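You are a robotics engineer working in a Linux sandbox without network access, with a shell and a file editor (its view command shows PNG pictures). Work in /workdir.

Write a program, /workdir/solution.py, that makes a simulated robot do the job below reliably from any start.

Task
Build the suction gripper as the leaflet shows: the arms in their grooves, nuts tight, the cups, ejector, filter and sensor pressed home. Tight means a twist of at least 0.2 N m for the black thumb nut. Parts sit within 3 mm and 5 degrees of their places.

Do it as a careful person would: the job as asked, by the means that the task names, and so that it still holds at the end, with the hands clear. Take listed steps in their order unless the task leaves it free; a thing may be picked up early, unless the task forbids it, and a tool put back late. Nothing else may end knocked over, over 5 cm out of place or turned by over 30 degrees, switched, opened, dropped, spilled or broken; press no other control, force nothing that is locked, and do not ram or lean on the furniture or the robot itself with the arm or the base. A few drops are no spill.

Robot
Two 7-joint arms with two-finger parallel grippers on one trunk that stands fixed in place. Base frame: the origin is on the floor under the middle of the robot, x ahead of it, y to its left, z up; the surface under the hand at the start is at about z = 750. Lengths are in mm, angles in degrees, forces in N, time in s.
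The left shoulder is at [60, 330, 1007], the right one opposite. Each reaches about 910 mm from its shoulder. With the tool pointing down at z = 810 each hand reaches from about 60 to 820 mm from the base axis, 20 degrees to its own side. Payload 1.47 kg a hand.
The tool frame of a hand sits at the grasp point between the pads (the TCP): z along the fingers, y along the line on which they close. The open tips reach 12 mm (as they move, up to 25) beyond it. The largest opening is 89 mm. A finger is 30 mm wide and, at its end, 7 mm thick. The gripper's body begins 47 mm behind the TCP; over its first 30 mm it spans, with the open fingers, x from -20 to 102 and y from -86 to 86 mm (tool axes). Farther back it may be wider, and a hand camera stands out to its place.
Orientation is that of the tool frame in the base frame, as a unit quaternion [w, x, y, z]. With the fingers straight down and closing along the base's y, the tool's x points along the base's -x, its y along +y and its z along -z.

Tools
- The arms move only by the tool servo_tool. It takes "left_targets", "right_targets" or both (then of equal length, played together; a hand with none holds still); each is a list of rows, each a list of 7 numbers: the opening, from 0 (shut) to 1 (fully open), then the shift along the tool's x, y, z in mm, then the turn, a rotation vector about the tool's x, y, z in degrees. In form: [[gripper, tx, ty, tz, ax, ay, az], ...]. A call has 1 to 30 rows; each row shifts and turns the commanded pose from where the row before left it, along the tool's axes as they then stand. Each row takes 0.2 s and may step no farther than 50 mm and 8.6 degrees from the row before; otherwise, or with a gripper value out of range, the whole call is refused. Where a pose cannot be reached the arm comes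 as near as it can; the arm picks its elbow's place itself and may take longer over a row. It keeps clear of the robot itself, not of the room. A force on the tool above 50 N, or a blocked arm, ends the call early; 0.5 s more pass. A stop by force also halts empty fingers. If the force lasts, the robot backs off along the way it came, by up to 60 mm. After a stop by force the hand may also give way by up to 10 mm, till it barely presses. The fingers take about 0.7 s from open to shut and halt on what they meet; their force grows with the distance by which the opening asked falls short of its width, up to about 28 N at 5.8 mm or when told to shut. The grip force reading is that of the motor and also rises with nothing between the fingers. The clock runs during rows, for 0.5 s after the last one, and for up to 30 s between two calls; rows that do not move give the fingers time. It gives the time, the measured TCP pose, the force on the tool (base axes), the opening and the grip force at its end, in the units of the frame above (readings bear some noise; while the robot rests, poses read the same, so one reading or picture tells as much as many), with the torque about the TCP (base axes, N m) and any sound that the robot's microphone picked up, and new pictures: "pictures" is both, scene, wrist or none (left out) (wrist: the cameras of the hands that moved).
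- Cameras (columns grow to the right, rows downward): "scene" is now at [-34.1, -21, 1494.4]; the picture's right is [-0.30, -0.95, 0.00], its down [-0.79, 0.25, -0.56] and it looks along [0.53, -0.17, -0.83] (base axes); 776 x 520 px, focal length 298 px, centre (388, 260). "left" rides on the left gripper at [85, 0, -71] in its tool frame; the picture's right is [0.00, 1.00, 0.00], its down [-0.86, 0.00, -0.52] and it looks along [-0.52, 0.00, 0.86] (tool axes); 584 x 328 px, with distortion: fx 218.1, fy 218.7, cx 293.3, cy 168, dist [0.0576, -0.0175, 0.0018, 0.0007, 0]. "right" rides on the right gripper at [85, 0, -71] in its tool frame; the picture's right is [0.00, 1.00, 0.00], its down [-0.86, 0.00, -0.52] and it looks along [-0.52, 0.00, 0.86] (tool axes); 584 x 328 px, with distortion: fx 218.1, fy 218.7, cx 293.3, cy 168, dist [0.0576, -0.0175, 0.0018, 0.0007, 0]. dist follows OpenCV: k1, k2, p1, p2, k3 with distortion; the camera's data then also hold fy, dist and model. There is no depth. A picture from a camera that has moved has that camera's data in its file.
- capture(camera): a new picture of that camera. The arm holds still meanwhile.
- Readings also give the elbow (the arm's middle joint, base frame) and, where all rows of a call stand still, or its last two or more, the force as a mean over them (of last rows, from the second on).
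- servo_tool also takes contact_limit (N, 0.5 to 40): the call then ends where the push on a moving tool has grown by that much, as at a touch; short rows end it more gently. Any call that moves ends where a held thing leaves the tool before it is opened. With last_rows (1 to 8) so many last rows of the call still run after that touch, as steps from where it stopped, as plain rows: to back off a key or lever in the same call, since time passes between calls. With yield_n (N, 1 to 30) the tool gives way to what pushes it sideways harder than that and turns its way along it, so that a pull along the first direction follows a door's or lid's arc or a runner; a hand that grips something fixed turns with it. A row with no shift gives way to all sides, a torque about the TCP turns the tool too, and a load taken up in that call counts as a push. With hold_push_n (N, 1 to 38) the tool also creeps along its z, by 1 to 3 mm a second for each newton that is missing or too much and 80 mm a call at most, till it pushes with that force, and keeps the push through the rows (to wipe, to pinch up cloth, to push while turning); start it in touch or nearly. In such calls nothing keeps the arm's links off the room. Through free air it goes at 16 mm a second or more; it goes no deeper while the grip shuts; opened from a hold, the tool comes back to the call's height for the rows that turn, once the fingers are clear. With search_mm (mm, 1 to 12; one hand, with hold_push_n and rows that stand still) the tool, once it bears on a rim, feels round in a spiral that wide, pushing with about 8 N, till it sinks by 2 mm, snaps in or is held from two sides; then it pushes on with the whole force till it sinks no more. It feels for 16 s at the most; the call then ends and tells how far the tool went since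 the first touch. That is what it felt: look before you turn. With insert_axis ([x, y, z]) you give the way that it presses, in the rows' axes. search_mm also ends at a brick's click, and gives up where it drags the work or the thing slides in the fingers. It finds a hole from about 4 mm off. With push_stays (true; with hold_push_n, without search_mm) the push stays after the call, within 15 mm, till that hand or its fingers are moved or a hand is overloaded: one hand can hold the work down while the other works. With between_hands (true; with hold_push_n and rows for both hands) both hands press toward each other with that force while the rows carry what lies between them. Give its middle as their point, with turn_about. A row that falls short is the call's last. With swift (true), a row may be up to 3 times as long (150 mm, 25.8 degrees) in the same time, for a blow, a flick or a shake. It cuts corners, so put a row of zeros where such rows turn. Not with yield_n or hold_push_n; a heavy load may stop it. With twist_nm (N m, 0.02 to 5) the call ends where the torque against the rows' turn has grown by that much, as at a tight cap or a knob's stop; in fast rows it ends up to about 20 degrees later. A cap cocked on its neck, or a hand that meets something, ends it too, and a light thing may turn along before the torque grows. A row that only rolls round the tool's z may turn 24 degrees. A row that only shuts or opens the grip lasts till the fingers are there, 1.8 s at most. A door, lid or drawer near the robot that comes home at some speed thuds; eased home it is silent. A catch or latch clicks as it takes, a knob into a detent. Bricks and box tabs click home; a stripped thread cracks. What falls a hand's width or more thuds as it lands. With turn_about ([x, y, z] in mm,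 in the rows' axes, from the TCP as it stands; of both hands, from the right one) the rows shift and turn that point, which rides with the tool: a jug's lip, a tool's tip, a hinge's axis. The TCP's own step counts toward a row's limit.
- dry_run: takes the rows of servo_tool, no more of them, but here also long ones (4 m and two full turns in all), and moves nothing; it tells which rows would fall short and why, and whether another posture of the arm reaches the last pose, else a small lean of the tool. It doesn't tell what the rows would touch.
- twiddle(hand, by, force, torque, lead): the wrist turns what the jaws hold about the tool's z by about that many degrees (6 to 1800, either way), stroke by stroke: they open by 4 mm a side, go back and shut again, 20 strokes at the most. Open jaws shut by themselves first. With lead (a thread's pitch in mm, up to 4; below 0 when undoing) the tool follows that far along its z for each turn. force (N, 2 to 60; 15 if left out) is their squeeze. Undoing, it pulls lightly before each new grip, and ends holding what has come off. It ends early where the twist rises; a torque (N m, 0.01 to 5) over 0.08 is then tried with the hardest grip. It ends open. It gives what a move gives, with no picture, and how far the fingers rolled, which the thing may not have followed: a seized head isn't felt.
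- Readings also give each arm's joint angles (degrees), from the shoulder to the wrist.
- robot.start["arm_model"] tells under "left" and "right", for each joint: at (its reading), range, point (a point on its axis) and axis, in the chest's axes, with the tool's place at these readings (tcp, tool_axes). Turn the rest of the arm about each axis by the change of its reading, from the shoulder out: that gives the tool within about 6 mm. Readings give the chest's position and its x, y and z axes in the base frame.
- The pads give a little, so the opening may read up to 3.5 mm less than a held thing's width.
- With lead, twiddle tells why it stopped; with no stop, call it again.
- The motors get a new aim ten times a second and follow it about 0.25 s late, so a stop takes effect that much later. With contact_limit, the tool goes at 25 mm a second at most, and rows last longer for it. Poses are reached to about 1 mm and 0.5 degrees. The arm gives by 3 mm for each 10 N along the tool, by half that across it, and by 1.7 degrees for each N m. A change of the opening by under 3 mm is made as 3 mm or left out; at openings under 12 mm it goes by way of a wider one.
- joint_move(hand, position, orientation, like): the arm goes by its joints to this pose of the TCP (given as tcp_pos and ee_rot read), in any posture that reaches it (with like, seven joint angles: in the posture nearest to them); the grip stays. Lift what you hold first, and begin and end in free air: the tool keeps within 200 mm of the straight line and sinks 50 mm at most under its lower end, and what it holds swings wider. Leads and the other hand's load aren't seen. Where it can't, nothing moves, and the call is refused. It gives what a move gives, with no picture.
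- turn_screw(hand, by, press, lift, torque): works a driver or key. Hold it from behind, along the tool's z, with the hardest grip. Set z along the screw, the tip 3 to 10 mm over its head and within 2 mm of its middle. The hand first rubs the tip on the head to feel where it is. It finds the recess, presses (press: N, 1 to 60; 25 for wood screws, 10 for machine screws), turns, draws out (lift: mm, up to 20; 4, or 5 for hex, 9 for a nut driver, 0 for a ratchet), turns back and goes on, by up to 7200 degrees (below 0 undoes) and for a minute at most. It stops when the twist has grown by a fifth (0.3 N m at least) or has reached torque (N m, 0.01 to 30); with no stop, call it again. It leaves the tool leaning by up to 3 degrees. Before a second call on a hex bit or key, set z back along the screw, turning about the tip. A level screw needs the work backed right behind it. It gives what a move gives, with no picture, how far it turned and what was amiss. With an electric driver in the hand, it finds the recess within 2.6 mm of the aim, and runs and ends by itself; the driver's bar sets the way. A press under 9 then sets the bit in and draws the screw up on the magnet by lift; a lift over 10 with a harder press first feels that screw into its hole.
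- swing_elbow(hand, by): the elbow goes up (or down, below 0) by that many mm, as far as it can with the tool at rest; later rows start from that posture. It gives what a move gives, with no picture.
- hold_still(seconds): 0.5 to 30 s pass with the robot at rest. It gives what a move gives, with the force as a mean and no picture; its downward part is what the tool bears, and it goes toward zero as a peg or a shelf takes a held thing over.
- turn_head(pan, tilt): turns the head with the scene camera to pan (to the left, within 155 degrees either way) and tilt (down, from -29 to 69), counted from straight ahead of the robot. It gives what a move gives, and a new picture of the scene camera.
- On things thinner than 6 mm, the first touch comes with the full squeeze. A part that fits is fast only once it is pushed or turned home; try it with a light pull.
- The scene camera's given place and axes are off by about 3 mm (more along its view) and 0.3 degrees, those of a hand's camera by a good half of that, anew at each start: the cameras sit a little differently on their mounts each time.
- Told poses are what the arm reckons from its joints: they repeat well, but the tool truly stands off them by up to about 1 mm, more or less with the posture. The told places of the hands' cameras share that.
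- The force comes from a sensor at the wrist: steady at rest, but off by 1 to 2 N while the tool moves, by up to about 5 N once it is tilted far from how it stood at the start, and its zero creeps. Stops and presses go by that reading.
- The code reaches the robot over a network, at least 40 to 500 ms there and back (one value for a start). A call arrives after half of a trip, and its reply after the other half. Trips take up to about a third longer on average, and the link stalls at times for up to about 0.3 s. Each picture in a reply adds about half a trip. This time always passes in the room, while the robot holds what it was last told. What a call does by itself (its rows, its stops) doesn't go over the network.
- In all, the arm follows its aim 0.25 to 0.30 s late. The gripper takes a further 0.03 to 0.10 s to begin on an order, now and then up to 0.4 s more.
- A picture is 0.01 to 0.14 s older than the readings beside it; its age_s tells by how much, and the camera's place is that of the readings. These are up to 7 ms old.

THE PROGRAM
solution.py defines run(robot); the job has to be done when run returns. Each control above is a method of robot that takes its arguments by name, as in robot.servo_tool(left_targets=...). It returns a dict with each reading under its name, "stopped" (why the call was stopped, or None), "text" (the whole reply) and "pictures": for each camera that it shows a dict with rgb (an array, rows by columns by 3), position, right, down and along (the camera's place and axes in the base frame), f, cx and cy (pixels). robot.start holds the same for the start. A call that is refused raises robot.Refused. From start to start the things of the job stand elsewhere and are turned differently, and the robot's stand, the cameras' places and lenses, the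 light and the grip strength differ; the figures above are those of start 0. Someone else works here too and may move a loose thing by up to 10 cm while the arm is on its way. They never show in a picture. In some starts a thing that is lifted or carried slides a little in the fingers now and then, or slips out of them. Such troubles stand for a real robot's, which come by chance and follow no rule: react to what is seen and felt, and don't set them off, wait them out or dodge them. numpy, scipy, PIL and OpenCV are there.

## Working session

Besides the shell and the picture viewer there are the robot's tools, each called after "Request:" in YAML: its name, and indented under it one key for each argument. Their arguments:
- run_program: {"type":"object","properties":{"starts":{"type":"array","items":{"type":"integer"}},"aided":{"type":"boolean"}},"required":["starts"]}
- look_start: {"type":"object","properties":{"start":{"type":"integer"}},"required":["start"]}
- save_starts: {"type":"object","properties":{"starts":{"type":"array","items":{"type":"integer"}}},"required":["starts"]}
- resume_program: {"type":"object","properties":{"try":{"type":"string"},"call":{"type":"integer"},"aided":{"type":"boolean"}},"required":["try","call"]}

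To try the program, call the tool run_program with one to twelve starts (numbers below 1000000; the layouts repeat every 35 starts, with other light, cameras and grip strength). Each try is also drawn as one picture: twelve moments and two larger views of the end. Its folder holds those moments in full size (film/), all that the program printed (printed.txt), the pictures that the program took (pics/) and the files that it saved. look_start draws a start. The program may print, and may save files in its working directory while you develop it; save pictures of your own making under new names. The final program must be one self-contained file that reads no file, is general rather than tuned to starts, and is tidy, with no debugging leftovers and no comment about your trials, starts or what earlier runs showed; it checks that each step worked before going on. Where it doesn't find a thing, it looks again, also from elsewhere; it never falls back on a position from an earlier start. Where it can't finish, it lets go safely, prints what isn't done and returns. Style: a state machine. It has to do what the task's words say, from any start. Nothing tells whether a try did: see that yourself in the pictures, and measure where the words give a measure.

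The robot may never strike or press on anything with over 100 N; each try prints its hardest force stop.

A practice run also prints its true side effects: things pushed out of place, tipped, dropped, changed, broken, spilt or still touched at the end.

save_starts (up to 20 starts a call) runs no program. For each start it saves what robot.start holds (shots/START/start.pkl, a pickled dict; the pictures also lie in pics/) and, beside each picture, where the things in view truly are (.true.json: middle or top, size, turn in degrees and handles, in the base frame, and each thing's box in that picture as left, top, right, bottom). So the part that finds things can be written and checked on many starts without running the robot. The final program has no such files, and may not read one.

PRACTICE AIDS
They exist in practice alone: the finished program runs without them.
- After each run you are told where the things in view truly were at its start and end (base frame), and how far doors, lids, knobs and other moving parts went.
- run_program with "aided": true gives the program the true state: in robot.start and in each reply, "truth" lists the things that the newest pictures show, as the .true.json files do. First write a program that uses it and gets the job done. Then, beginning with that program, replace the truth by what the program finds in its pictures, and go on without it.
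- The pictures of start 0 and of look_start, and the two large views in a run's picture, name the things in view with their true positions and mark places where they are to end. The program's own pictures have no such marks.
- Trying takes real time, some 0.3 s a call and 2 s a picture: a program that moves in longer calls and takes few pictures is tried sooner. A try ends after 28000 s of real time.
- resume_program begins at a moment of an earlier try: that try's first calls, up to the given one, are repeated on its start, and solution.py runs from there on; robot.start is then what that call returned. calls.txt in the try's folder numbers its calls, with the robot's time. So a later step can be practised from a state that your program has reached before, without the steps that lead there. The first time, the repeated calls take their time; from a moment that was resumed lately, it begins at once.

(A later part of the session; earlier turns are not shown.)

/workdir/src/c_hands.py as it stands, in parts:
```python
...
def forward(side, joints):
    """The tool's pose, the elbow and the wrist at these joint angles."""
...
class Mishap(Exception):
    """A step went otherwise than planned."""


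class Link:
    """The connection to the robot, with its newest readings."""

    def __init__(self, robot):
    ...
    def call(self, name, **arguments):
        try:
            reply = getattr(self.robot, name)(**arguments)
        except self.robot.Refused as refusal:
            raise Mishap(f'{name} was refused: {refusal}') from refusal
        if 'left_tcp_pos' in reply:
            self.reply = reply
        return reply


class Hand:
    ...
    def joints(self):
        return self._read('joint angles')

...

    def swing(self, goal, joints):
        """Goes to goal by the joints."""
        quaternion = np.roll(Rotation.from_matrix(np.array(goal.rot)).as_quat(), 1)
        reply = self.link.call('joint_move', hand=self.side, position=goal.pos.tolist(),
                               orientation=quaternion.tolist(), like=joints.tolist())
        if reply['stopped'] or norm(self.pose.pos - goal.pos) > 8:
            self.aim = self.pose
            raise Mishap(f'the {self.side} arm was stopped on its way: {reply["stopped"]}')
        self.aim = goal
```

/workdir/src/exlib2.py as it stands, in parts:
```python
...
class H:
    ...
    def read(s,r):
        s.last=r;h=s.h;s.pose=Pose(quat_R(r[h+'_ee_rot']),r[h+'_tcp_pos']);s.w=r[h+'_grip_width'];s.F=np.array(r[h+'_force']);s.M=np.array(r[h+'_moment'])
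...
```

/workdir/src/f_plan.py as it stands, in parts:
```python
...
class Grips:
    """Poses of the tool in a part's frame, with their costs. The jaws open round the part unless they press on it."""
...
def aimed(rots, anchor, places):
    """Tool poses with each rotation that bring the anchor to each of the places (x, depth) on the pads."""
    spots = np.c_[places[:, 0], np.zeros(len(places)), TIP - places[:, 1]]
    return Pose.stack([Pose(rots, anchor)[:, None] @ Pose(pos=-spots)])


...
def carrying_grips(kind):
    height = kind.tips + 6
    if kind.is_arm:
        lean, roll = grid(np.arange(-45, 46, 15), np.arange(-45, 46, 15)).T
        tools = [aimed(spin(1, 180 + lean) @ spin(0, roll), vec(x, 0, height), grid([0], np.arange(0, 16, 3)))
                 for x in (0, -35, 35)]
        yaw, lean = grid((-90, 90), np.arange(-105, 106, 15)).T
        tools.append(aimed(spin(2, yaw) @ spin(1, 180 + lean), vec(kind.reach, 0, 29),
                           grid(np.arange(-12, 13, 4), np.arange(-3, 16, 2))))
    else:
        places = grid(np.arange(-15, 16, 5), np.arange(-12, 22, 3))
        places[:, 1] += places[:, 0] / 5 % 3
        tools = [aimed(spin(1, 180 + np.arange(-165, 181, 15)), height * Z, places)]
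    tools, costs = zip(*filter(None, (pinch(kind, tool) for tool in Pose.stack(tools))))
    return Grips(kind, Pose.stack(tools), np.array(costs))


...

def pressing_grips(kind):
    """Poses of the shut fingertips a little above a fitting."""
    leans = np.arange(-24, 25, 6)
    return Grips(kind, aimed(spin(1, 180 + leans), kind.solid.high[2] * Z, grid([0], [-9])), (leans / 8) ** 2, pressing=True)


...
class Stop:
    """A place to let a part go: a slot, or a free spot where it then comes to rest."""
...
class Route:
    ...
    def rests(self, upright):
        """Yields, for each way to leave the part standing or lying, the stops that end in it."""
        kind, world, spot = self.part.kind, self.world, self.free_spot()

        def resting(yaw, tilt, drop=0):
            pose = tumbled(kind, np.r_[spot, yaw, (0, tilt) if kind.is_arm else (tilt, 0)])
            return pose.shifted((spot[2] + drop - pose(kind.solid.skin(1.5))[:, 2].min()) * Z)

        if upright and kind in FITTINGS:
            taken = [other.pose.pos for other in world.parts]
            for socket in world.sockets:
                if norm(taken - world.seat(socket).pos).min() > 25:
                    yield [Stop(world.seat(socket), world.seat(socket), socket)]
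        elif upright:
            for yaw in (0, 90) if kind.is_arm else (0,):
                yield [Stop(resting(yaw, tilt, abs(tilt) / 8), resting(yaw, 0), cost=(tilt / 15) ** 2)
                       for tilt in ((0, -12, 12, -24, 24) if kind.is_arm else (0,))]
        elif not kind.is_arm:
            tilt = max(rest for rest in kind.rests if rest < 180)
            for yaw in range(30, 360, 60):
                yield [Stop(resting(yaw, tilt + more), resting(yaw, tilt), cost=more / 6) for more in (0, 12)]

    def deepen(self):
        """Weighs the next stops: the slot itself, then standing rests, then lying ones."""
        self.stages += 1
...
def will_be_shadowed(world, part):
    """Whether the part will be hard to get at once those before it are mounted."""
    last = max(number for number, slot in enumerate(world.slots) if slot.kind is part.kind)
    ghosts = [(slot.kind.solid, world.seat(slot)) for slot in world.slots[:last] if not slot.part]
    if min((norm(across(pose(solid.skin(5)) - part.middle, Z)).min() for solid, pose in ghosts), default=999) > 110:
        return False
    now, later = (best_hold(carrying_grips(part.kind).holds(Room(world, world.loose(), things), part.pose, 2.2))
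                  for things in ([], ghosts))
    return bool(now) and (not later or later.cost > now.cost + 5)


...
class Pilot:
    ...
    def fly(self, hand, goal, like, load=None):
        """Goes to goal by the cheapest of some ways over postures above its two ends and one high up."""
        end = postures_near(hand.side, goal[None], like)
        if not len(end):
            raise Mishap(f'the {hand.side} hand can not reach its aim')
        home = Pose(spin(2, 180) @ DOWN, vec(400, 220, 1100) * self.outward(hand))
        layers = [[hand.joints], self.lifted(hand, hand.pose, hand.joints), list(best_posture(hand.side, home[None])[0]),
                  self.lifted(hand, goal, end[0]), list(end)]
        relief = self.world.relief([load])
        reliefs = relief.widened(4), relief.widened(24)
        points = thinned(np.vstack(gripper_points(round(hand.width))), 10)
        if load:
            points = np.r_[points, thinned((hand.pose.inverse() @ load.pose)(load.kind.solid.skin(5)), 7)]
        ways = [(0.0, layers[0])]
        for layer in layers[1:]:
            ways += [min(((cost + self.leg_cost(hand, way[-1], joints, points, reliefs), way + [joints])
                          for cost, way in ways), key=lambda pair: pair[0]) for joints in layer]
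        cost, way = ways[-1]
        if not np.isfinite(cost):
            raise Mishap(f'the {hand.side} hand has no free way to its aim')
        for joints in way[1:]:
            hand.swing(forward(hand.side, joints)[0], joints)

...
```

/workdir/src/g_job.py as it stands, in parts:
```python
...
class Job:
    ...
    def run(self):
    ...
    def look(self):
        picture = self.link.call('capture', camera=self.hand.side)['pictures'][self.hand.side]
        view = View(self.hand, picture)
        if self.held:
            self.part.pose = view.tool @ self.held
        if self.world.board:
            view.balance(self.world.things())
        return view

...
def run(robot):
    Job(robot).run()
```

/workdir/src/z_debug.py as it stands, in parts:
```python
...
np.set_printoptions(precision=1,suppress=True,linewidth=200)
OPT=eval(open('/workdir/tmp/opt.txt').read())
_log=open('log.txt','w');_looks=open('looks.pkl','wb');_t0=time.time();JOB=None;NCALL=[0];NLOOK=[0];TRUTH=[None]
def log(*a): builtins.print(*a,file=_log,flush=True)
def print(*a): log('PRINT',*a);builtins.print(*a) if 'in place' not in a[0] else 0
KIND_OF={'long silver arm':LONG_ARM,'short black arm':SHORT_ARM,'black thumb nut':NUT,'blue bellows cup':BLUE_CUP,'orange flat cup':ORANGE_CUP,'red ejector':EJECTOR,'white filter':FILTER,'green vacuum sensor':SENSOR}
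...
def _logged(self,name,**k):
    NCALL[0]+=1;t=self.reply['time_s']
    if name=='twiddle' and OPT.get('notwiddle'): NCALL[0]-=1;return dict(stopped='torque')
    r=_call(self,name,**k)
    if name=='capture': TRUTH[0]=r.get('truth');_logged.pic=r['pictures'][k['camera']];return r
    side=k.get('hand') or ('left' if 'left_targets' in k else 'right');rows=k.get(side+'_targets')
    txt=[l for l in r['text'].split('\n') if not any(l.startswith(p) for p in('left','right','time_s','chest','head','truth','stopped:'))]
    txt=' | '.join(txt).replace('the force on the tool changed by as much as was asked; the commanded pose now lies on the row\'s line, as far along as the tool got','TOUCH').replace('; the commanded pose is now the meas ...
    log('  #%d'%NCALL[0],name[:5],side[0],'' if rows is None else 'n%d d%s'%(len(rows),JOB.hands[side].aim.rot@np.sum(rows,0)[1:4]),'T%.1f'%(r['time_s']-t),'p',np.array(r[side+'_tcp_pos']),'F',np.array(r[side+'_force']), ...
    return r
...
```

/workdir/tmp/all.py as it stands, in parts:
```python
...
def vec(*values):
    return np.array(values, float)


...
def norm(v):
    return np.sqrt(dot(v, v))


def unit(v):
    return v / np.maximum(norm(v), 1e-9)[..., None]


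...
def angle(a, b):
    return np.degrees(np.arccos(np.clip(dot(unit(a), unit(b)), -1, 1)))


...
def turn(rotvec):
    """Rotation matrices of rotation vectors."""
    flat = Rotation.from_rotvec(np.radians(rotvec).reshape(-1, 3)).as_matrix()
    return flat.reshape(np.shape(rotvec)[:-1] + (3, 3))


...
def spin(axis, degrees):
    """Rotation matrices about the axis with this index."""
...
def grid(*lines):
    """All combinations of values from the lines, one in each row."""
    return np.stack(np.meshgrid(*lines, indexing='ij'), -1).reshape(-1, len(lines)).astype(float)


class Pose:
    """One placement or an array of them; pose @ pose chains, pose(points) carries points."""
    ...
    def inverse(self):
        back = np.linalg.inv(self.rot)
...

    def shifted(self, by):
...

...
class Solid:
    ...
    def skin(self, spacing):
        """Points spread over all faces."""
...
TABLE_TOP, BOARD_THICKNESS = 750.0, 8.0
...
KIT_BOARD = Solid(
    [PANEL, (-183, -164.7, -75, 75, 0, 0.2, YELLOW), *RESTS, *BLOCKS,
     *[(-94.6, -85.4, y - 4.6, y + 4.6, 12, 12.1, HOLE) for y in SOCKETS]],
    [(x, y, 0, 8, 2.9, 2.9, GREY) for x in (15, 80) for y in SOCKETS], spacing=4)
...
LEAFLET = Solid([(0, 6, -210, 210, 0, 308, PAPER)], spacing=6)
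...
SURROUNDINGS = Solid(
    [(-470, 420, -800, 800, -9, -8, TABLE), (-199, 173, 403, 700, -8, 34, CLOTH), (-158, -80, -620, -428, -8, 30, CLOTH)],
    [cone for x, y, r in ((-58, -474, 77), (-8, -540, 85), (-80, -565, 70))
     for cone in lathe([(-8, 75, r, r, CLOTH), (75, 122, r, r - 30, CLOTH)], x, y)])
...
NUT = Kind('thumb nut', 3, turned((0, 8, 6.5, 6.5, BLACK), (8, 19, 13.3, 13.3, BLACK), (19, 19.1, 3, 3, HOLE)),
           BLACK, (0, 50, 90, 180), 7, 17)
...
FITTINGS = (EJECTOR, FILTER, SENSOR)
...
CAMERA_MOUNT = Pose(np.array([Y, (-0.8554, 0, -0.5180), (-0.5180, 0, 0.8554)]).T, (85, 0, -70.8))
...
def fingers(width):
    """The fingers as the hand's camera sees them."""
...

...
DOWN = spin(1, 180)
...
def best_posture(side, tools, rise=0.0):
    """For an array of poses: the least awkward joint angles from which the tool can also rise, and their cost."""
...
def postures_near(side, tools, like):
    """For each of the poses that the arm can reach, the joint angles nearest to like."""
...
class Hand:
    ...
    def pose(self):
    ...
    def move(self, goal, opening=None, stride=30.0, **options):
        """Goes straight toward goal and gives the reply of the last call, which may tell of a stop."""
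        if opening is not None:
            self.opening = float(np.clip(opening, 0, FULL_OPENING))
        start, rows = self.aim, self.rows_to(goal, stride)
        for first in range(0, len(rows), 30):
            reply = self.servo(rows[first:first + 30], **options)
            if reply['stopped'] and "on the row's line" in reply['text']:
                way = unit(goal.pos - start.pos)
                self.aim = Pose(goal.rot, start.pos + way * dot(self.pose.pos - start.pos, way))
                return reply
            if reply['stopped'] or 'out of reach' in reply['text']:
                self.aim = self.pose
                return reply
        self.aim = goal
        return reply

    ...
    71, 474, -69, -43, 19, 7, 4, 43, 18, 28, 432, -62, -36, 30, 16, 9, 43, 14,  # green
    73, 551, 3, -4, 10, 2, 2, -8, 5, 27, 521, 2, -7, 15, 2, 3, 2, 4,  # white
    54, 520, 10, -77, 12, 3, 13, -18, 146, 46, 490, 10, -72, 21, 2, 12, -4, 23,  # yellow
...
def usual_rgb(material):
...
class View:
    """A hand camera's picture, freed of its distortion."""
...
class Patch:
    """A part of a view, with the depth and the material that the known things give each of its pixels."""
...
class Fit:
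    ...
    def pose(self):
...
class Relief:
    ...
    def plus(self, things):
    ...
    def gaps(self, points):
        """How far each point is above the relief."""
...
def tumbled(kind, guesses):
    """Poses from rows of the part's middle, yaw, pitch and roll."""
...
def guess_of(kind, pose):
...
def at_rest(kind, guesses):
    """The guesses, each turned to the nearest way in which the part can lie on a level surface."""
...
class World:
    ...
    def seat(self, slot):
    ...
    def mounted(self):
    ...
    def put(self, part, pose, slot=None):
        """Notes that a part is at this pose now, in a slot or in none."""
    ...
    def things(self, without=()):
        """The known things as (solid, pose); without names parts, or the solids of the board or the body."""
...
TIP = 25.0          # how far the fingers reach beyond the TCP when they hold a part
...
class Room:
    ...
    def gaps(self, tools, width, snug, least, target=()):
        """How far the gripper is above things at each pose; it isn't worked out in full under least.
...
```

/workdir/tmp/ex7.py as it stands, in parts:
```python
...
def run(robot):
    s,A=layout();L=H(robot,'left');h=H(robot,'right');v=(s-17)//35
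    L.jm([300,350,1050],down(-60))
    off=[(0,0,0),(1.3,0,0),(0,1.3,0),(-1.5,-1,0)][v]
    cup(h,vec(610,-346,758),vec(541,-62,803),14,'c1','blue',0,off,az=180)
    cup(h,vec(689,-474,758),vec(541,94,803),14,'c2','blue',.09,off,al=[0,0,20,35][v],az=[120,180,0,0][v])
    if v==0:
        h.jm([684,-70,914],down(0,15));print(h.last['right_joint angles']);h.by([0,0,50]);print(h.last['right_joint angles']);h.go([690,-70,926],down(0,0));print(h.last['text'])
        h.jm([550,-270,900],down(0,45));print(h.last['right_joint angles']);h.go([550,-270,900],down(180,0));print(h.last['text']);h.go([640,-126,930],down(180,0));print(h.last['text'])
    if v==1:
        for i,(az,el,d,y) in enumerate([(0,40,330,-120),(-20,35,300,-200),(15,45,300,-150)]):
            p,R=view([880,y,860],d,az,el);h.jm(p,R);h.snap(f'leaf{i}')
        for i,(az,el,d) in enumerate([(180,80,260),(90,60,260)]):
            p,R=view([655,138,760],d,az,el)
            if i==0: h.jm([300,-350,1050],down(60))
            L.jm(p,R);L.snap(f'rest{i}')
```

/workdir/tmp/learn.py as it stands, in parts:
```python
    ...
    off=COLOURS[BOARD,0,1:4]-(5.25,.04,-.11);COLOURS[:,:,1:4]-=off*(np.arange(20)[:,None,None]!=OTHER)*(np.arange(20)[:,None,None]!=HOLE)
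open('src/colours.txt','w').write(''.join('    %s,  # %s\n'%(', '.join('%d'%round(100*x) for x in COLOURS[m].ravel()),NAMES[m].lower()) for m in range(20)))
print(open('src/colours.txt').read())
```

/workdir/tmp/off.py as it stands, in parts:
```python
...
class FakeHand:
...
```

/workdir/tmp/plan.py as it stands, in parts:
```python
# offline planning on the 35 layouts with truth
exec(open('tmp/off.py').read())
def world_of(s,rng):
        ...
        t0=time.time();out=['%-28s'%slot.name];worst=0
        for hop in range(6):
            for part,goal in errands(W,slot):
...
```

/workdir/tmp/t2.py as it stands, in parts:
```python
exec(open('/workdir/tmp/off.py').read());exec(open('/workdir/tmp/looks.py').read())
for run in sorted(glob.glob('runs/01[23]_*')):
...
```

```bash
cd /workdir && cp -r src /tmp/src_before && python - <<'E'
import re
def sub(f,a,b,n=1):
    s=open(f).read();assert s.count(a)>=1,(f,a);assert n!=1 or s.count(a)==1,(f,a,s.count(a));open(f,'w').write(s.replace(a,b))
sub('src/colours.txt','73, 551, 3, -4, 10, 2, 2, -8, 5, 27, 521, 2, -7, 15, 2, 3, 2, 4,','65, 551, 2, -3, 10, 2, 2, -8, 5, 35, 517, 0, -4, 20, 2, 4, 0, 0,')
f='src/c_hands.py'
sub(f,'''    """A step went otherwise than planned."""
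''','''    """A step went otherwise than planned."""


class NoWay(Mishap):
    """A move could not be made, and nothing has moved."""
''')
sub(f,"raise Mishap(f'{name} was refused: {refusal}') from refusal","raise NoWay(f'{name} was refused: {refusal}') from refusal")
sub(f,'''    def swing(self, goal, joints):
        """Goes to goal by the joints."""
        quaternion = np.roll(Rotation.from_matrix(np.array(goal.rot)).as_quat(), 1)
        reply = self.link.call('joint_move', hand=self.side, position=goal.pos.tolist(),
                               orientation=quaternion.tolist(), like=joints.tolist())
''','''    def swing(self, joints, halvings=2):
        """Goes straight to these joint angles, in shorter moves if a long one is refused."""
        goal = forward(self.side, joints)[0]
        quaternion = np.roll(Rotation.from_matrix(np.array(goal.rot)).as_quat(), 1)
        try:
            reply = self.link.call('joint_move', hand=self.side, position=goal.pos.tolist(),
                                   orientation=quaternion.tolist(), like=joints.tolist())
        except NoWay:
            if not halvings:
                raise
            self.swing((self.joints + joints) / 2, halvings - 1)
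            return self.swing(joints, halvings - 1)
''')
f='src/f_plan.py'
sub(f,"hand.swing(forward(hand.side, joints)[0], joints)","hand.swing(joints)")
sub(f,"raise Mishap(f'the {hand.side} hand can not reach its aim')","raise NoWay(f'the {hand.side} hand can not reach its aim')")
sub(f,"raise Mishap(f'the {hand.side} hand has no free way to its aim')","raise NoWay(f'the {hand.side} hand has no free way to its aim')")
sub(f,'''        lean, roll = grid(np.arange(-45, 46, 15), np.arange(-45, 46, 15)).T
        tools = [aimed(spin(1, 180 + lean) @ spin(0, roll), vec(x, 0, height), grid([0], np.arange(0, 16, 3)))
                 for x in (0, -35, 35)]
''','''        lean, roll = grid(np.arange(-45, 46, 15), np.arange(-105, 106, 15)).T
        tools = [aimed(spin(0, roll) @ spin(1, 180 + lean), vec(x, 0, height), grid([0], np.arange(0, 16, 3)))
                 for x in (0, -25, 25, -50, 50)]
''')
sub(f,'''        elif not kind.is_arm:
            tilt = max(rest for rest in kind.rests if rest < 180)
            for yaw in range(30, 360, 60):
                yield [Stop(resting(yaw, tilt + more), resting(yaw, tilt), cost=more / 6) for more in (0, 12)]
''','''        else:
            tilt = max(rest for rest in kind.rests if rest < 180)
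            for yaw in range(0, 360, 45) if kind.is_arm else range(30, 360, 60):
                yield [Stop(resting(yaw, tilt + more), resting(yaw, tilt), cost=abs(more) / 6)
                       for more in ((0, -15) if kind.is_arm else (0, 12))]
''')
sub(f,'''    return bool(now) and (not later or later.cost > now.cost + 5)
''','''    return not later or bool(now) and later.cost > now.cost + 5
''')
sub(f,'''def pressing_grips(kind):''','''def seating_grips(kind):
    """Grips on a cup that stands on its nipple."""
    leans = np.arange(-18, 19, 3)
    return Grips(kind, aimed(spin(1, 180 + leans), kind.solid.high[2] * Z, grid([0], [kind.solid.high[2] - kind.tips])),
                 (leans / 6) ** 2)


def pressing_grips(kind):''')
E
sed -i 's/for hop in range(6)/for hop in range(7)/' tmp/plan.py; time UPTO=3 python tmp/plan.py '[0,32,33,34,2,4,10,11,13,25,27,28,30,31]' 2>&1 | cut -c1-330
```

```text
blue cup 1394; orange cup 1135; ejector 1424; sensor 1374; long arm 1480; short arm 1071; thumb nut 1253; filter 1501; [494, 696, 20] 3.372467041015625
layout 0 [ 640. -170.]
   left arm                     | [707 -22 768] t90 l lean60 a 30 op27 c40.4 -> rest0 30 |ASIDE blue cup [742 -78 774] t0 r lean15 a 15 op52 c 8.4 -> rest0 15 |ASIDE blue cup [ 752 -263  774] t0 r lean15 a 15 op52 c 8.1 -> rest0 15 | [655 150 788] t0 l lean15 a 15 op42 c 6.5 -> slot 15 8s
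   right arm                    | [ 320 -280  772] t0 r lean 0 a  0 op42 c 7.9 -> slot  0 0s
   middle arm                   | [766  86 780] t0 l lean15 a 15 op42 c11.7 -> slot 15 0s
layout 32 [ 640. -120.]
   left arm                     | [729  48 780] t0 r lean30 a 30 op42 c20.0 -> rest0 30 |(none [ 726. -169.  767.]) | [671 238 788] t0 l lean 0 a  0 op42 c 2.8 -> slot  0 4s
   right arm                    |(none [ 726. -169.  767.]) | [320  10 772] t0 r lean 0 a  0 op42 c 2.8 -> slot  0 1s
   middle arm                   |(none [ 726. -169.  767.]) | [674  88 776] t90 l lean45 a 45 op42 c22.8 -> rest11 33 |(none [ 726. -169.  767.]) | [340   0 772] t0 r lean 0 a  0 op42 c 2.9 -> slot  0 3s
layout 33 [640. -70.]
   left arm                     |ASIDE ejector [ 546 -147  767] t90 r lean16 a105 op29 c19.7 -> rest90 15 | [663 269 788] t0 l lean 0 a  0 op42 c 2.7 -> slot  0 6s
   right arm                    | [645  72 768] t90 l lean45 a 45 op42 c29.9 -> rest0 45 | [340 -50 772] t0 r lean 0 a  0 op42 c 2.9 -> slot  0 2s
   middle arm                   | [655 188 788] t0 l lean15 a 15 op42 c 6.3 -> slot 15 0s
layout 34 [ 640. -120.]
   left arm                     | [625 202 788] t0 l lean 0 a  0 op42 c 2.7 -> slot  0 2s
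   right arm                    | [546  77 780] t0 r lean 0 a  0 op42 c 2.9 -> slot  0 0s
   middle arm                   | [721  94 776] t90 l lean 0 a 90 op42 c38.3 -> rest90  0 | [330 -40 760] t90 l lean60 a 30 op42 c26.2 -> rest0 30 | [330 -40 772] t0 r lean 0 a  0 op42 c 3.0 -> slot  0 6s
layout 2 [ 640. -170.]
   left arm                     | [630   8 788] t0 l lean 0 a  0 op42 c 7.9 -> slot  0 1s
   right arm                    | [620 176 786] t26 r lean31 a 15 op42 c17.8 -> slot 15 3s
   middle arm                   | [655  88 788] t0 r lean15 a 15 op42 c 6.3 -> slot 15 0s
layout 4 [ 640. -120.]
   left arm                     |ASIDE blue cup [750 -77 774] t0 r lean30 a 30 op52 c 9.5 -> rest0 30 |ASIDE ejector [ 607 -288  767] t90 r lean60 a 30 op25 c28.5 -> sock 30 | [655 200 788] t0 l lean 0 a  0 op31 c 5.3 -> slot  0 5s
   right arm                    | [547  57 783] t25 r lean30 a 15 op42 c19.0 -> slot 15 0s
   middle arm                   | [642 151 788] t0 r lean15 a 15 op42 c 6.2 -> slot 15 0s
layout 10 [640. -70.]
   left arm                     |ASIDE ejector [ 551 -128  767] t90 l lean 0 a 90 op29 c16.5 -> rest90  0 | [723 297 780] t0 l lean15 a 15 op31 c 8.8 -> slot 15 6s
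   right arm                    | [ 789 -120  772] t0 r lean15 a 15 op42 c22.2 -> rest0 15 | [340  70 772] t0 r lean 0 a  0 op42 c 2.8 -> slot  0 2s
   middle arm                   | [693 224 790] t32 l lean35 a 15 op31 c14.2 -> slot 15 0s
layout 11 [ 640. -120.]
   left arm                     |ASIDE ejector [ 759 -220  767] t90 r lean 0 a 90 op40 c14.2 -> rest90  6 | [635 273 773] t48 l lean18 a 30 op27 c30.4 -> rest0 30 | [320 170 772] t0 r lean 0 a  0 op42 c 2.9 -> slot  0 8s
   right arm                    | [767   3 780] t0 l lean30 a 30 op42 c17.8 -> slot 30 0s
   middle arm                   | [620 136 788] t0 r lean15 a 15 op42 c 6.3 -> slot 15 0s
layout 13 [640. -70.]
   left arm                     |ASIDE blue cup [745 -27 774] t0 l lean15 a 15 op52 c 8.7 -> rest0 15 | [655 250 788] t0 l lean 0 a  0 op42 c 2.7 -> slot  0 4s
   right arm                    |ASIDE short arm [662 150 787] t54 l lean39 a 15 op42 c12.3 -> rest0 15 | [655 126 788] t0 r lean15 a 15 op27 c20.0 -> slot 15 2s
   middle arm                   | [ 320 -170  772] t0 r lean 0 a  0 op42 c 6.1 -> slot  0 0s
layout 25 [640. -20.]
   left arm                     |ASIDE blue cup [762 -96 774] t0 l lean30 a 30 op52 c 9.0 -> rest0 30 | [633 319 789] t25 l lean26 a  0 op31 c 8.6 -> slot  0 3s
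   right arm                    | [655 176 788] t0 l lean15 a 15 op27 c14.5 -> slot 15 0s
   middle arm                   | [620 233 788] t0 l lean 0 a  0 op42 c 2.8 -> slot  0 0s
layout 27 [ 640. -120.]
   left arm                     |ASIDE blue cup [ 754 -162  774] t0 r lean15 a 15 op52 c 8.4 -> rest0 15 |ASIDE ejector [ 736 -260  767] t90 r lean 0 a 90 op40 c16.9 -> rest90  6 |ASIDE short arm [671 178 788] t49 r lean34 a 15 op42 c12.1 -> rest0 15 | [655 200 788] t0 l lean 0 a  0 op42 c 2.8 -> slot  0 7s
   right arm                    | [655  76 788] t0 r lean15 a 15 op27 c19.9 -> slot 15 0s
   middle arm                   | [320  30 772] t0 r lean 0 a  0 op42 c 3.0 -> slot  0 0s
layout 28 [640. -20.]
   left arm                     |ASIDE ejector [732 -73 767] t90 r lean15 a 75 op40 c15.4 -> rest90 16 | [630 342 783] t27 l lean13 a 15 op42 c26.4 -> rest0 15 | [320 220 772] t0 r lean15 a 15 op42 c 6.6 -> slot 15 8s
   right arm                    | [762 152 780] t0 l lean15 a 15 op42 c17.6 -> slot 15 0s
   middle arm                   | [598 285 788] t0 l lean 0 a  0 op42 c 2.7 -> slot  0 0s
layout 30 [640. -70.]
   left arm                     | [656 322 775] t41 l lean11 a 30 op27 c31.1 -> rest0 30 | [330 190 772] t0 r lean 0 a  0 op42 c 3.9 -> slot  0 5s
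   right arm                    | [536  75 780] t0 r lean15 a 15 op42 c 6.3 -> slot 15 0s
   middle arm                   | [675 171 788] t0 l lean15 a 15 op42 c 6.5 -> slot 15 0s
layout 31 [ 640. -120.]
   left arm                     |ASIDE sensor [ 521 -238  770] t90 r lean 0 a 90 op46 c12.5 -> rest90  6 |ASIDE ejector [ 575 -280  767] t90 r lean60 a 30 op29 c27.2 -> sock 30 | [591 274 772] t48 l lean18 a 30 op27 c31.0 -> rest0 30 | [340 -50 772] t0 l lean 0 a  0 op42 c 3.0 -> slot  0 10s
   right arm                    | [ 743 -202  780] t0 r lean 0 a  0 op42 c 3.1 -> slot  0 0s
   middle arm                   | [700 118 788] t0 l lean15 a 15 op42 c 6.7 -> slot 15 0s
real	1m46.550s
user	2m19.946s
sys	0m0.303s
```

```bash
cd /workdir && python - <<'E'
def sub(f,a,b):
    s=open(f).read();assert s.count(a)>=1,(f,a,s.count(a));open(f,'w').write(s.replace(a,b))
f='src/g_job.py'
sub(f,"self.hand.pose.pos[2] - TABLE_TOP - TIP, 0, 300","self.hand.pose.pos[2] - TABLE_TOP, 0, 300")
sub(f,"point, 85, 125, (-45, 45)","point, 85, 145, (-45, 45)")
sub(f,"point + 125 * Z + 85","point + 145 * Z + 85")
E
cat > tmp/mock.py <<'E'
# crude kinematic stand-in for the robot, to catch coding errors: python tmp/mock.py layout [seed] [slip chance]
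import sys,os
ARGS=sys.argv[1:];_n=__name__;__name__='x';exec(open('/workdir/tmp/plan.py').read().replace("'tmp/off.py'","'/workdir/tmp/off.py'"));__name__=_n
d='/workdir/runs/mock_%s'%ARGS[0];os.makedirs(d,exist_ok=True);os.chdir(d)
exec(open('/workdir/src/z_debug.py').read().replace("eval(open('/workdir/tmp/opt.txt').read())","{}"))
class Mock:
    class Refused(Exception): pass
    def __init__(s,layout,seed,slip):
        s.rng=np.random.default_rng(seed);s.W=world_of(layout,s.rng);s.slip=slip;s.t=0;s.snapped=set()
        s.aim={'left':Pose(DOWN,(446,125,1028)),'right':Pose(DOWN,(418,-199,1084))};s.pose=dict(s.aim)
        s.q={k:best_posture(k,p[None])[0][0] for k,p in s.aim.items()};s.w={k:88.8 for k in s.aim};s.held={k:None for k in s.aim};s.f={k:0 for k in s.aim}
        s.start=s.reply()
    def reply(s,stopped=None,text=''):
        r=dict(time_s=s.t,stopped=stopped,text=text)
        for k,p in s.pose.items():
            r.update({k+'_tcp_pos':p.pos.tolist(),k+'_ee_rot':np.roll(Rotation.from_matrix(np.array(p.rot)).as_quat(),1).tolist(),k+'_force':[0,0,s.f[k]],k+'_grip_width':round(s.w[k],1),k+'_joint angles':s.q[k].tolist()})
        return r
    def slot_under(s,part):
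        for sl in s.W.slots+s.W.sockets:
            if (sl.kind is part.kind or sl.kind is None and part.kind in FITTINGS) and sl.part in(None,part):
                off=s.W.seat(sl).inverse()@part.pose
                if norm(off.pos[:2])<2.5 and angle(off.axis,Z)<10 and off.pos[2]<sl.entry+30: return sl
    def gap(s,part):
        sl=s.slot_under(part)
        if sl: return part.pose.pos[2]-s.W.seat(sl).pos[2]-(0 if part in s.snapped else sl.slack),sl
        return s.W.floor.plus(s.W.things([part,SURROUNDINGS,KIT_BOARD,LEAFLET])).gaps(part.pose(part.kind.solid.skin(3))).min(),None
    def release(s,k,wild=False):
        part,_=s.held[k];s.held[k]=None;g,sl=s.gap(part)
        if sl: s.W.put(part,s.W.seat(sl).shifted((0 if part in s.snapped else sl.slack)*Z),sl);return
        q=guess_of(part.kind,part.pose)
        if wild: q+=s.rng.normal(size=6)*(20,20,0,40,60*(not part.kind.is_arm),40*part.kind.is_arm)
        if not part.kind.is_arm: q=guess_of(part.kind,tumbled(part.kind,q))
        s.W.put(part,tumbled(part.kind,at_rest(part.kind,q[None])[0]));s.W.put(part,part.pose.shifted(-s.gap(part)[0]*Z))
    def place(s,k):
        s.pose[k]=s.aim[k];s.f[k]=0;part=None
        if s.held[k]: part,rel=s.held[k];part.pose=s.aim[k]@rel;g,sl=s.gap(part) if part.pose.pos[2]<900 else (9,None)
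        elif s.w[k]<3:
            tip=s.aim[k](TIP*Z);near=[p for p in s.W.parts if p.kind in FITTINGS and p.slot and norm((p.pose.pos-tip)[:2])<12]
            if near: part=near[0];sl=part.slot;g=tip[2]-part.pose.pos[2]-part.kind.solid.high[2]
        if part and g<0:
            s.pose[k]=s.aim[k].shifted(-g*Z);s.f[k]=-g/0.7
            if s.held[k]: part.pose=s.pose[k]@rel
            if s.f[k]>20 and sl in s.W.slots and part not in s.snapped and (part.kind.is_cup or part.kind in FITTINGS):
                s.snapped.add(part)
                if not s.held[k]: s.W.put(part,s.W.seat(sl),sl)
                s.place(k);return 'heard: snap'
        return ''
    def grip(s,k,w):
        if s.held[k]:
            if w>s.w[k]+1: s.release(k);s.w[k]=w
            return
        if w<s.w[k]-1:
            for p in s.W.parts:
                pts=s.pose[k].inverse()(p.pose(p.kind.solid.skin(1.5)));m=(abs(pts[:,0])<15)&(pts[:,2]<TIP)&(pts[:,2]>-11)&(abs(pts[:,1])<s.w[k]/2+1)
                if m.any() and np.ptp(pts[m,1])>w:
                    rel=(s.pose[k].inverse()@p.pose).shifted(-Y*(pts[m,1].max()+pts[m,1].min())/2);s.w[k]=np.ptp(pts[m,1]);s.held[k]=(p,rel);s.W.put(p,p.pose);return
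        s.w[k]=w
    def maybe_slip(s,k):
        if s.held[k] and s.held[k][0] not in s.snapped and s.rng.random()<s.slip:
            log('MOCK SLIP');s.release(k,True);s.w[k]=0;return True
    def servo_tool(s,left_targets=None,right_targets=None,contact_limit=None,**kw):
        k='left' if left_targets else 'right';rows=left_targets or right_targets;f0=s.f[k];text='';stop=None
        assert len(rows)<=30
        for row in rows:
            assert norm(np.array(row[1:4]))<=50 and norm(np.array(row[4:]))<=8.6 and 0<=row[0]<=1
            s.t+=.2;s.aim[k]=s.aim[k]@Pose(turn(np.array(row[4:],float)),row[1:4]);s.grip(k,row[0]*88.8);text+=s.place(k)
            if contact_limit and s.f[k]-f0>contact_limit: stop='touch';text+=" on the row's line";break
        q=postures_near(k,s.pose[k][None],s.q[k])
        if len(q): s.q[k]=q[0]
        else: log('MOCK no posture')
        if s.f[k]==0 and s.maybe_slip(k): stop='the held thing left the tool'
        return s.reply(stop,text)
    def joint_move(s,hand,position,orientation,like):
        s.t+=3;s.aim[hand]=Pose(Rotation.from_quat(np.roll(orientation,-1)).as_matrix(),position);s.q[hand]=np.array(like);s.place(hand)
        return s.reply('the held thing left the tool' if s.maybe_slip(hand) else None)
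    def twiddle(s,hand,**kw):
        for sl in s.W.mounted():
            if sl.kind is NUT and norm((sl.part.pose.pos-s.pose[hand].pos)[:2])<3: s.snapped.add(sl.part);s.W.put(sl.part,s.W.seat(sl),sl)
        s.aim[hand]=s.aim[hand].shifted(-5*Z);s.w[hand]=39;s.place(hand);return s.reply('torque')
    def capture(s,camera):
        cam=s.pose[camera]@CAMERA_MOUNT;h=FakeHand(camera);h.width=s.w[camera]
        pic=dict(rgb=np.zeros((328,584,3),np.uint8),position=cam.pos,right=cam.rot[:,0],down=cam.rot[:,1],along=cam.rot[:,2],f=218.,cx=292.,cy=164.)
        v=View(h,pic);v.focal=218.;p=Patch(v,s.W.things()+[(fingers(h.width),v.tool)],jaws_hide=False)
        pts=p.rays*np.minimum(p.depth,3000)[...,None];n=unit(np.cross(np.gradient(pts,axis=0),np.gradient(pts,axis=1)))
        im=usual_rgb(p.material)*(.85+.2*abs(n@unit(vec(.3,.2,1))))[...,None]
        pic['rgb']=np.clip(cv2.GaussianBlur(im,(0,0),.6)+s.rng.normal(size=im.shape)*1.5,0,255).astype(np.uint8)
        r=s.reply();r['pictures']={camera:pic};names={v:k for k,v in KIND_OF.items()}
        r['truth']=[dict(name=names[p.kind],centre=p.middle,tilt=round(angle(p.pose.axis,Z)),yaw=0) for p in s.W.parts];return r
M=Mock(int(ARGS[0]),int(ARGS[1]) if len(ARGS)>1 else 0,float(ARGS[2]) if len(ARGS)>2 else 0);run(M)
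builtins.print('mock mounted',len(M.W.mounted()),'fast',len(M.snapped),'calls',NCALL,'looks',NLOOK)
E
(timeout 560 python tmp/mock.py 26 > /tmp/m26.txt 2>&1 &  timeout 560 python tmp/mock.py 0 1 0.02 > /tmp/m0.txt 2>&1; wait); tail -20 /tmp/m26.txt /tmp/m0.txt; tail -n 2 runs/mock_*/log.txt
```

```text
==> runs/mock_0/log.txt <==
PRINT Not done: near cup of the right arm, far cup of the middle arm, near cup of the middle arm, ejector, filter, sensor. 
END t=1064 real=172 cpu=185

==> runs/mock_26/log.txt <==
PRINT The gripper is built. 
END t=688 real=152 cpu=150tail: option used in invalid context -- 2
```

```bash
cd /workdir && cat /tmp/m26.txt /tmp/m0.txt; grep -n "PRINT\|MOCK\|SEARCH" runs/mock_0/log.txt | cut -c1-150 | tail -60
```

```text
The gripper is built.
mock mounted 14 fast 12 calls [595] looks [147]
Not done: near cup of the right arm, far cup of the middle arm, near cup of the middle arm, ejector, filter, sensor.
mock mounted 9 fast 7 calls [937] looks [210]
171:PRINT The left arm is in place. 
256:PRINT The right arm is in place. 
307:PRINT The middle arm is in place. 
385:PRINT The left nut is in place. 
462:PRINT The right nut is in place. 
541:PRINT The middle nut is in place. 
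607:PRINT The far cup of the left arm is in place. 
672:PRINT The near cup of the left arm is in place. 
737:PRINT The far cup of the right arm is in place. 
1643:PRINT Not done: near cup of the right arm, far cup of the middle arm, near cup of the middle arm, ejector, filter, sensor. 
```

```bash
cd /workdir && sed -n '738,900p' runs/mock_0/log.txt | grep -v "^  #\|follow_\|line_up" | cut -c1-170 | head -60; grep -n "^VERIFY" -A12 runs/mock_26/log.txt | grep "trace" | cut -c1-150
```

```text
CHOOSE  t=495 real=113 cpu=111 call=418
      pick blue cup [ 653.7 -508.4  774. ] -> near cup of the right arm stages 1: right c5.5 lean 0 alpha 0 roll 0 open 52 at [ 653.7 -508.4  796. ] (0.9s)
APPROACH  t=495 real=114 cpu=112 call=418
      refresh blue cup True est [ 653.8 -508.1  774.1] tilt 0.0 yaw 0.0 | true err [-0.2 -0.1  0.1] tilt 0 yaw 0 (0.7s)
      pick blue cup [ 653.8 -508.1  774.1] -> near cup of the right arm stages 1: right c3.4 lean 0 alpha 0 roll 0 open 52 at [ 653.8 -508.1  796.1] (0.6s)
GRASP  t=501 real=116 cpu=114 call=422
CARRY  t=507 real=116 cpu=114 call=428
      trace blue cup q3.1 est [ 654.2 -508.   829.2] tilt 1.0 yaw -177.0 | true err [0.2 0.  0.2] tilt 0 yaw 0 (0.1s)
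      place near cup of the right arm tilt 2 right c0.9 lean 2 alpha 1 roll -2 open 52 at [ 562.2 -282.9  898.4] (0.0s)
MOUNT  t=510 real=116 cpu=114 call=430
      trace blue cup q3.1 est [ 562.3 -282.4  913. ] tilt 1.6 yaw -103.0 | true err [ 0.3 -0.   0.5] tilt 2 yaw 0 (0.1s)
      trace blue cup q3.1 est [ 562.6 -282.7  898.7] tilt 1.5 yaw -103.0 | true err [ 0.7 -0.   0.7] tilt 2 yaw 0 (0.1s)
      trace blue cup q3.1 est [ 562.1 -282.8  890.1] tilt 1.6 yaw -81.4 | true err [ 0.5 -0.   0.6] tilt 3 yaw 0 (0.1s)
      trace blue cup q3.0 est [ 562.7 -282.7  881.3] tilt 2.0 yaw -26.7 | true err [-3.8 -0.2 -4.7] tilt 2 yaw 0 (0.1s)
      trace blue cup q3.0 est [ 562.8 -283.   883.5] tilt 1.3 yaw -49.5 | true err [-3.2 -0.4 -2.6] tilt 2 yaw 0 (0.1s)
VERIFY  t=525 real=118 cpu=116 call=450
      trace blue cup q3.0 est [ 564.8 -282.7  885.6] tilt 7.0 yaw -6.9 | true err [-1.3 -0.1 -0.4] tilt 0 yaw 0 (0.1s)
CHOOSE  t=531 real=119 cpu=117 call=455
FASTEN  t=531 real=119 cpu=117 call=455
      trace blue cup q2.9 est [ 566.5 -282.3  880.3] tilt 16.0 yaw 0.6 | true err [-7.3 -0.6 -5.1] tilt 0 yaw 0 (0.1s)
VERIFY  t=560 real=121 cpu=120 call=479
      trace blue cup q2.7 est [ 570.6 -281.5  875. ] tilt 11.1 yaw -2.8 | true err [-3.2  0.2 -2. ] tilt 0 yaw 0 (0.1s)
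CHOOSE  t=566 real=122 cpu=121 call=484
      pick blue cup [ 570.6 -281.5  875. ] -> near cup of the right arm stages 1: right c5.9 lean 11 alpha 0 roll -1 open 52 at [ 574.8 -281.7  896.6] (1.1s)
APPROACH  t=566 real=123 cpu=122 call=484
      refresh blue cup True est [ 573.9 -281.3  877.2] tilt 2.0 yaw 160.6 | true err [0.1 0.4 0.2] tilt 0 yaw 0 (0.2s)
      pick blue cup [ 573.9 -281.3  877.2] -> near cup of the right arm stages 1: right c4.0 lean 2 alpha 0 roll 1 open 52 at [ 573.2 -281.   899.2] (0.5s)
GRASP  t=572 real=124 cpu=123 call=488
CARRY  t=579 real=124 cpu=123 call=494
      trace blue cup q3.1 est [ 574.3 -280.7  932.6] tilt 1.4 yaw 173.1 | true err [ 0.4 -0.1  0.6] tilt 0 yaw 0 (0.1s)
      place near cup of the right arm tilt 2 right c0.2 lean 1 alpha 1 roll -1 open 52 at [ 561.6 -282.8  898.2] (0.0s)
MOUNT  t=582 real=125 cpu=124 call=496
      trace blue cup q3.1 est [ 562.2 -282.2  912.9] tilt 1.7 yaw -88.5 | true err [ 0.5 -0.1  0.6] tilt 2 yaw 0 (0.1s)
      trace blue cup q3.1 est [ 562.1 -282.8  898.1] tilt 1.7 yaw -77.9 | true err [ 0.5 -0.1  0.6] tilt 2 yaw 0 (0.1s)
      trace blue cup q3.1 est [ 561.8 -282.7  889.8] tilt 1.5 yaw -99.4 | true err [ 0.3 -0.   0.5] tilt 2 yaw 0 (0.1s)
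74-      trace long arm q2.0 est [640.2  42.1 847.4] tilt 1.3 yaw -0.1 | true err [ 0.2  0.1 -0.1] tilt 0 yaw 0 (0.4s)
127-      trace long arm q2.1 est [ 640.  -181.8  847.2] tilt 1.3 yaw 0.0 | true err [ 0.   0.2 -0.3] tilt 0 yaw 0 (0.3s)
180-      trace short arm q2.4 est [640.1 -70.  847.8] tilt 0.4 yaw -0.0 | true err [0.1 0.  0.3] tilt 0 yaw 0 (0.4s)
230-      trace thumb nut q2.9 est [640.   42.1 853.9] tilt 0.4 yaw -98.0 | true err [-0.   0.1  0.1] tilt 0 yaw 0 (0.1s)
254-      trace thumb nut q3.1 est [640.   42.1 848.6] tilt 0.5 yaw 0.4 | true err [0.  0.1 0.1] tilt 0 yaw 0 (0.1s)
307-      trace thumb nut q3.2 est [ 640.  -182.   853.9] tilt 0.3 yaw 120.4 | true err [0. 0. 0.] tilt 0 yaw 0 (0.1s)
332-      trace thumb nut q3.2 est [ 640.  -182.   848.6] tilt 0.2 yaw 80.2 | true err [0.  0.  0.1] tilt 0 yaw 0 (0.1s)
384-      trace thumb nut q0.9 est [640.  -70.1 853.8] tilt 0.1 yaw 108.6 | true err [ 0.  -0.1 -0. ] tilt 0 yaw 0 (0.1s)
409-      trace thumb nut q0.7 est [640.  -70.2 848.5] tilt 0.2 yaw -32.8 | true err [ 0.  -0.2 -0.1] tilt 0 yaw 0 (0.1s)
475-      trace blue cup q3.1 est [718.1  42.1 876.5] tilt 0.1 yaw 179.5 | true err [ 0.1  0.1 -0.2] tilt 0 yaw 0 (0.1s)
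539-      trace blue cup q3.1 est [562.1  42.  876.7] tilt 0.5 yaw 146.7 | true err [ 0.1 -0.   0. ] tilt 0 yaw 0 (0.1s)
604-      trace blue cup q3.2 est [ 718.1 -182.   876.6] tilt 0.3 yaw -154.3 | true err [ 0.1  0.  -0.1] tilt 0 yaw 0 (0.1s)
676-      trace blue cup q3.2 est [ 564.  -182.1  876.7] tilt 2.7 yaw -10.3 | true err [-0.4 -0.  -0. ] tilt 0 yaw 0 (0.1s)
741-      trace orange cup q3.1 est [690.  -70.  873.3] tilt 0.2 yaw -80.5 | true err [0.  0.  0.1] tilt 0 yaw 0 (0.1s)
806-      trace orange cup q3.1 est [590.  -69.9 873.4] tilt 0.3 yaw -131.1 | true err [0.  0.1 0.2] tilt 0 yaw 0 (0.1s)
896-      trace ejector q3.0 est [666.  -14.  848.3] tilt 0.4 yaw 68.5 | true err [ 0.  -0.  -0.1] tilt 0 yaw 0 (0.1s)
953-      trace filter q1.4 est [614.1 -13.9 846.8] tilt 0.6 yaw 141.0 | true err [ 0.1  0.1 -0.1] tilt 0 yaw 0 (0.1s)
1051-      trace sensor q3.2 est [ 640.1 -126.   842.5] tilt 0.6 yaw 172.4 | true err [ 0.1 -0.   0.1] tilt 0 yaw 0 (0.1s)
```

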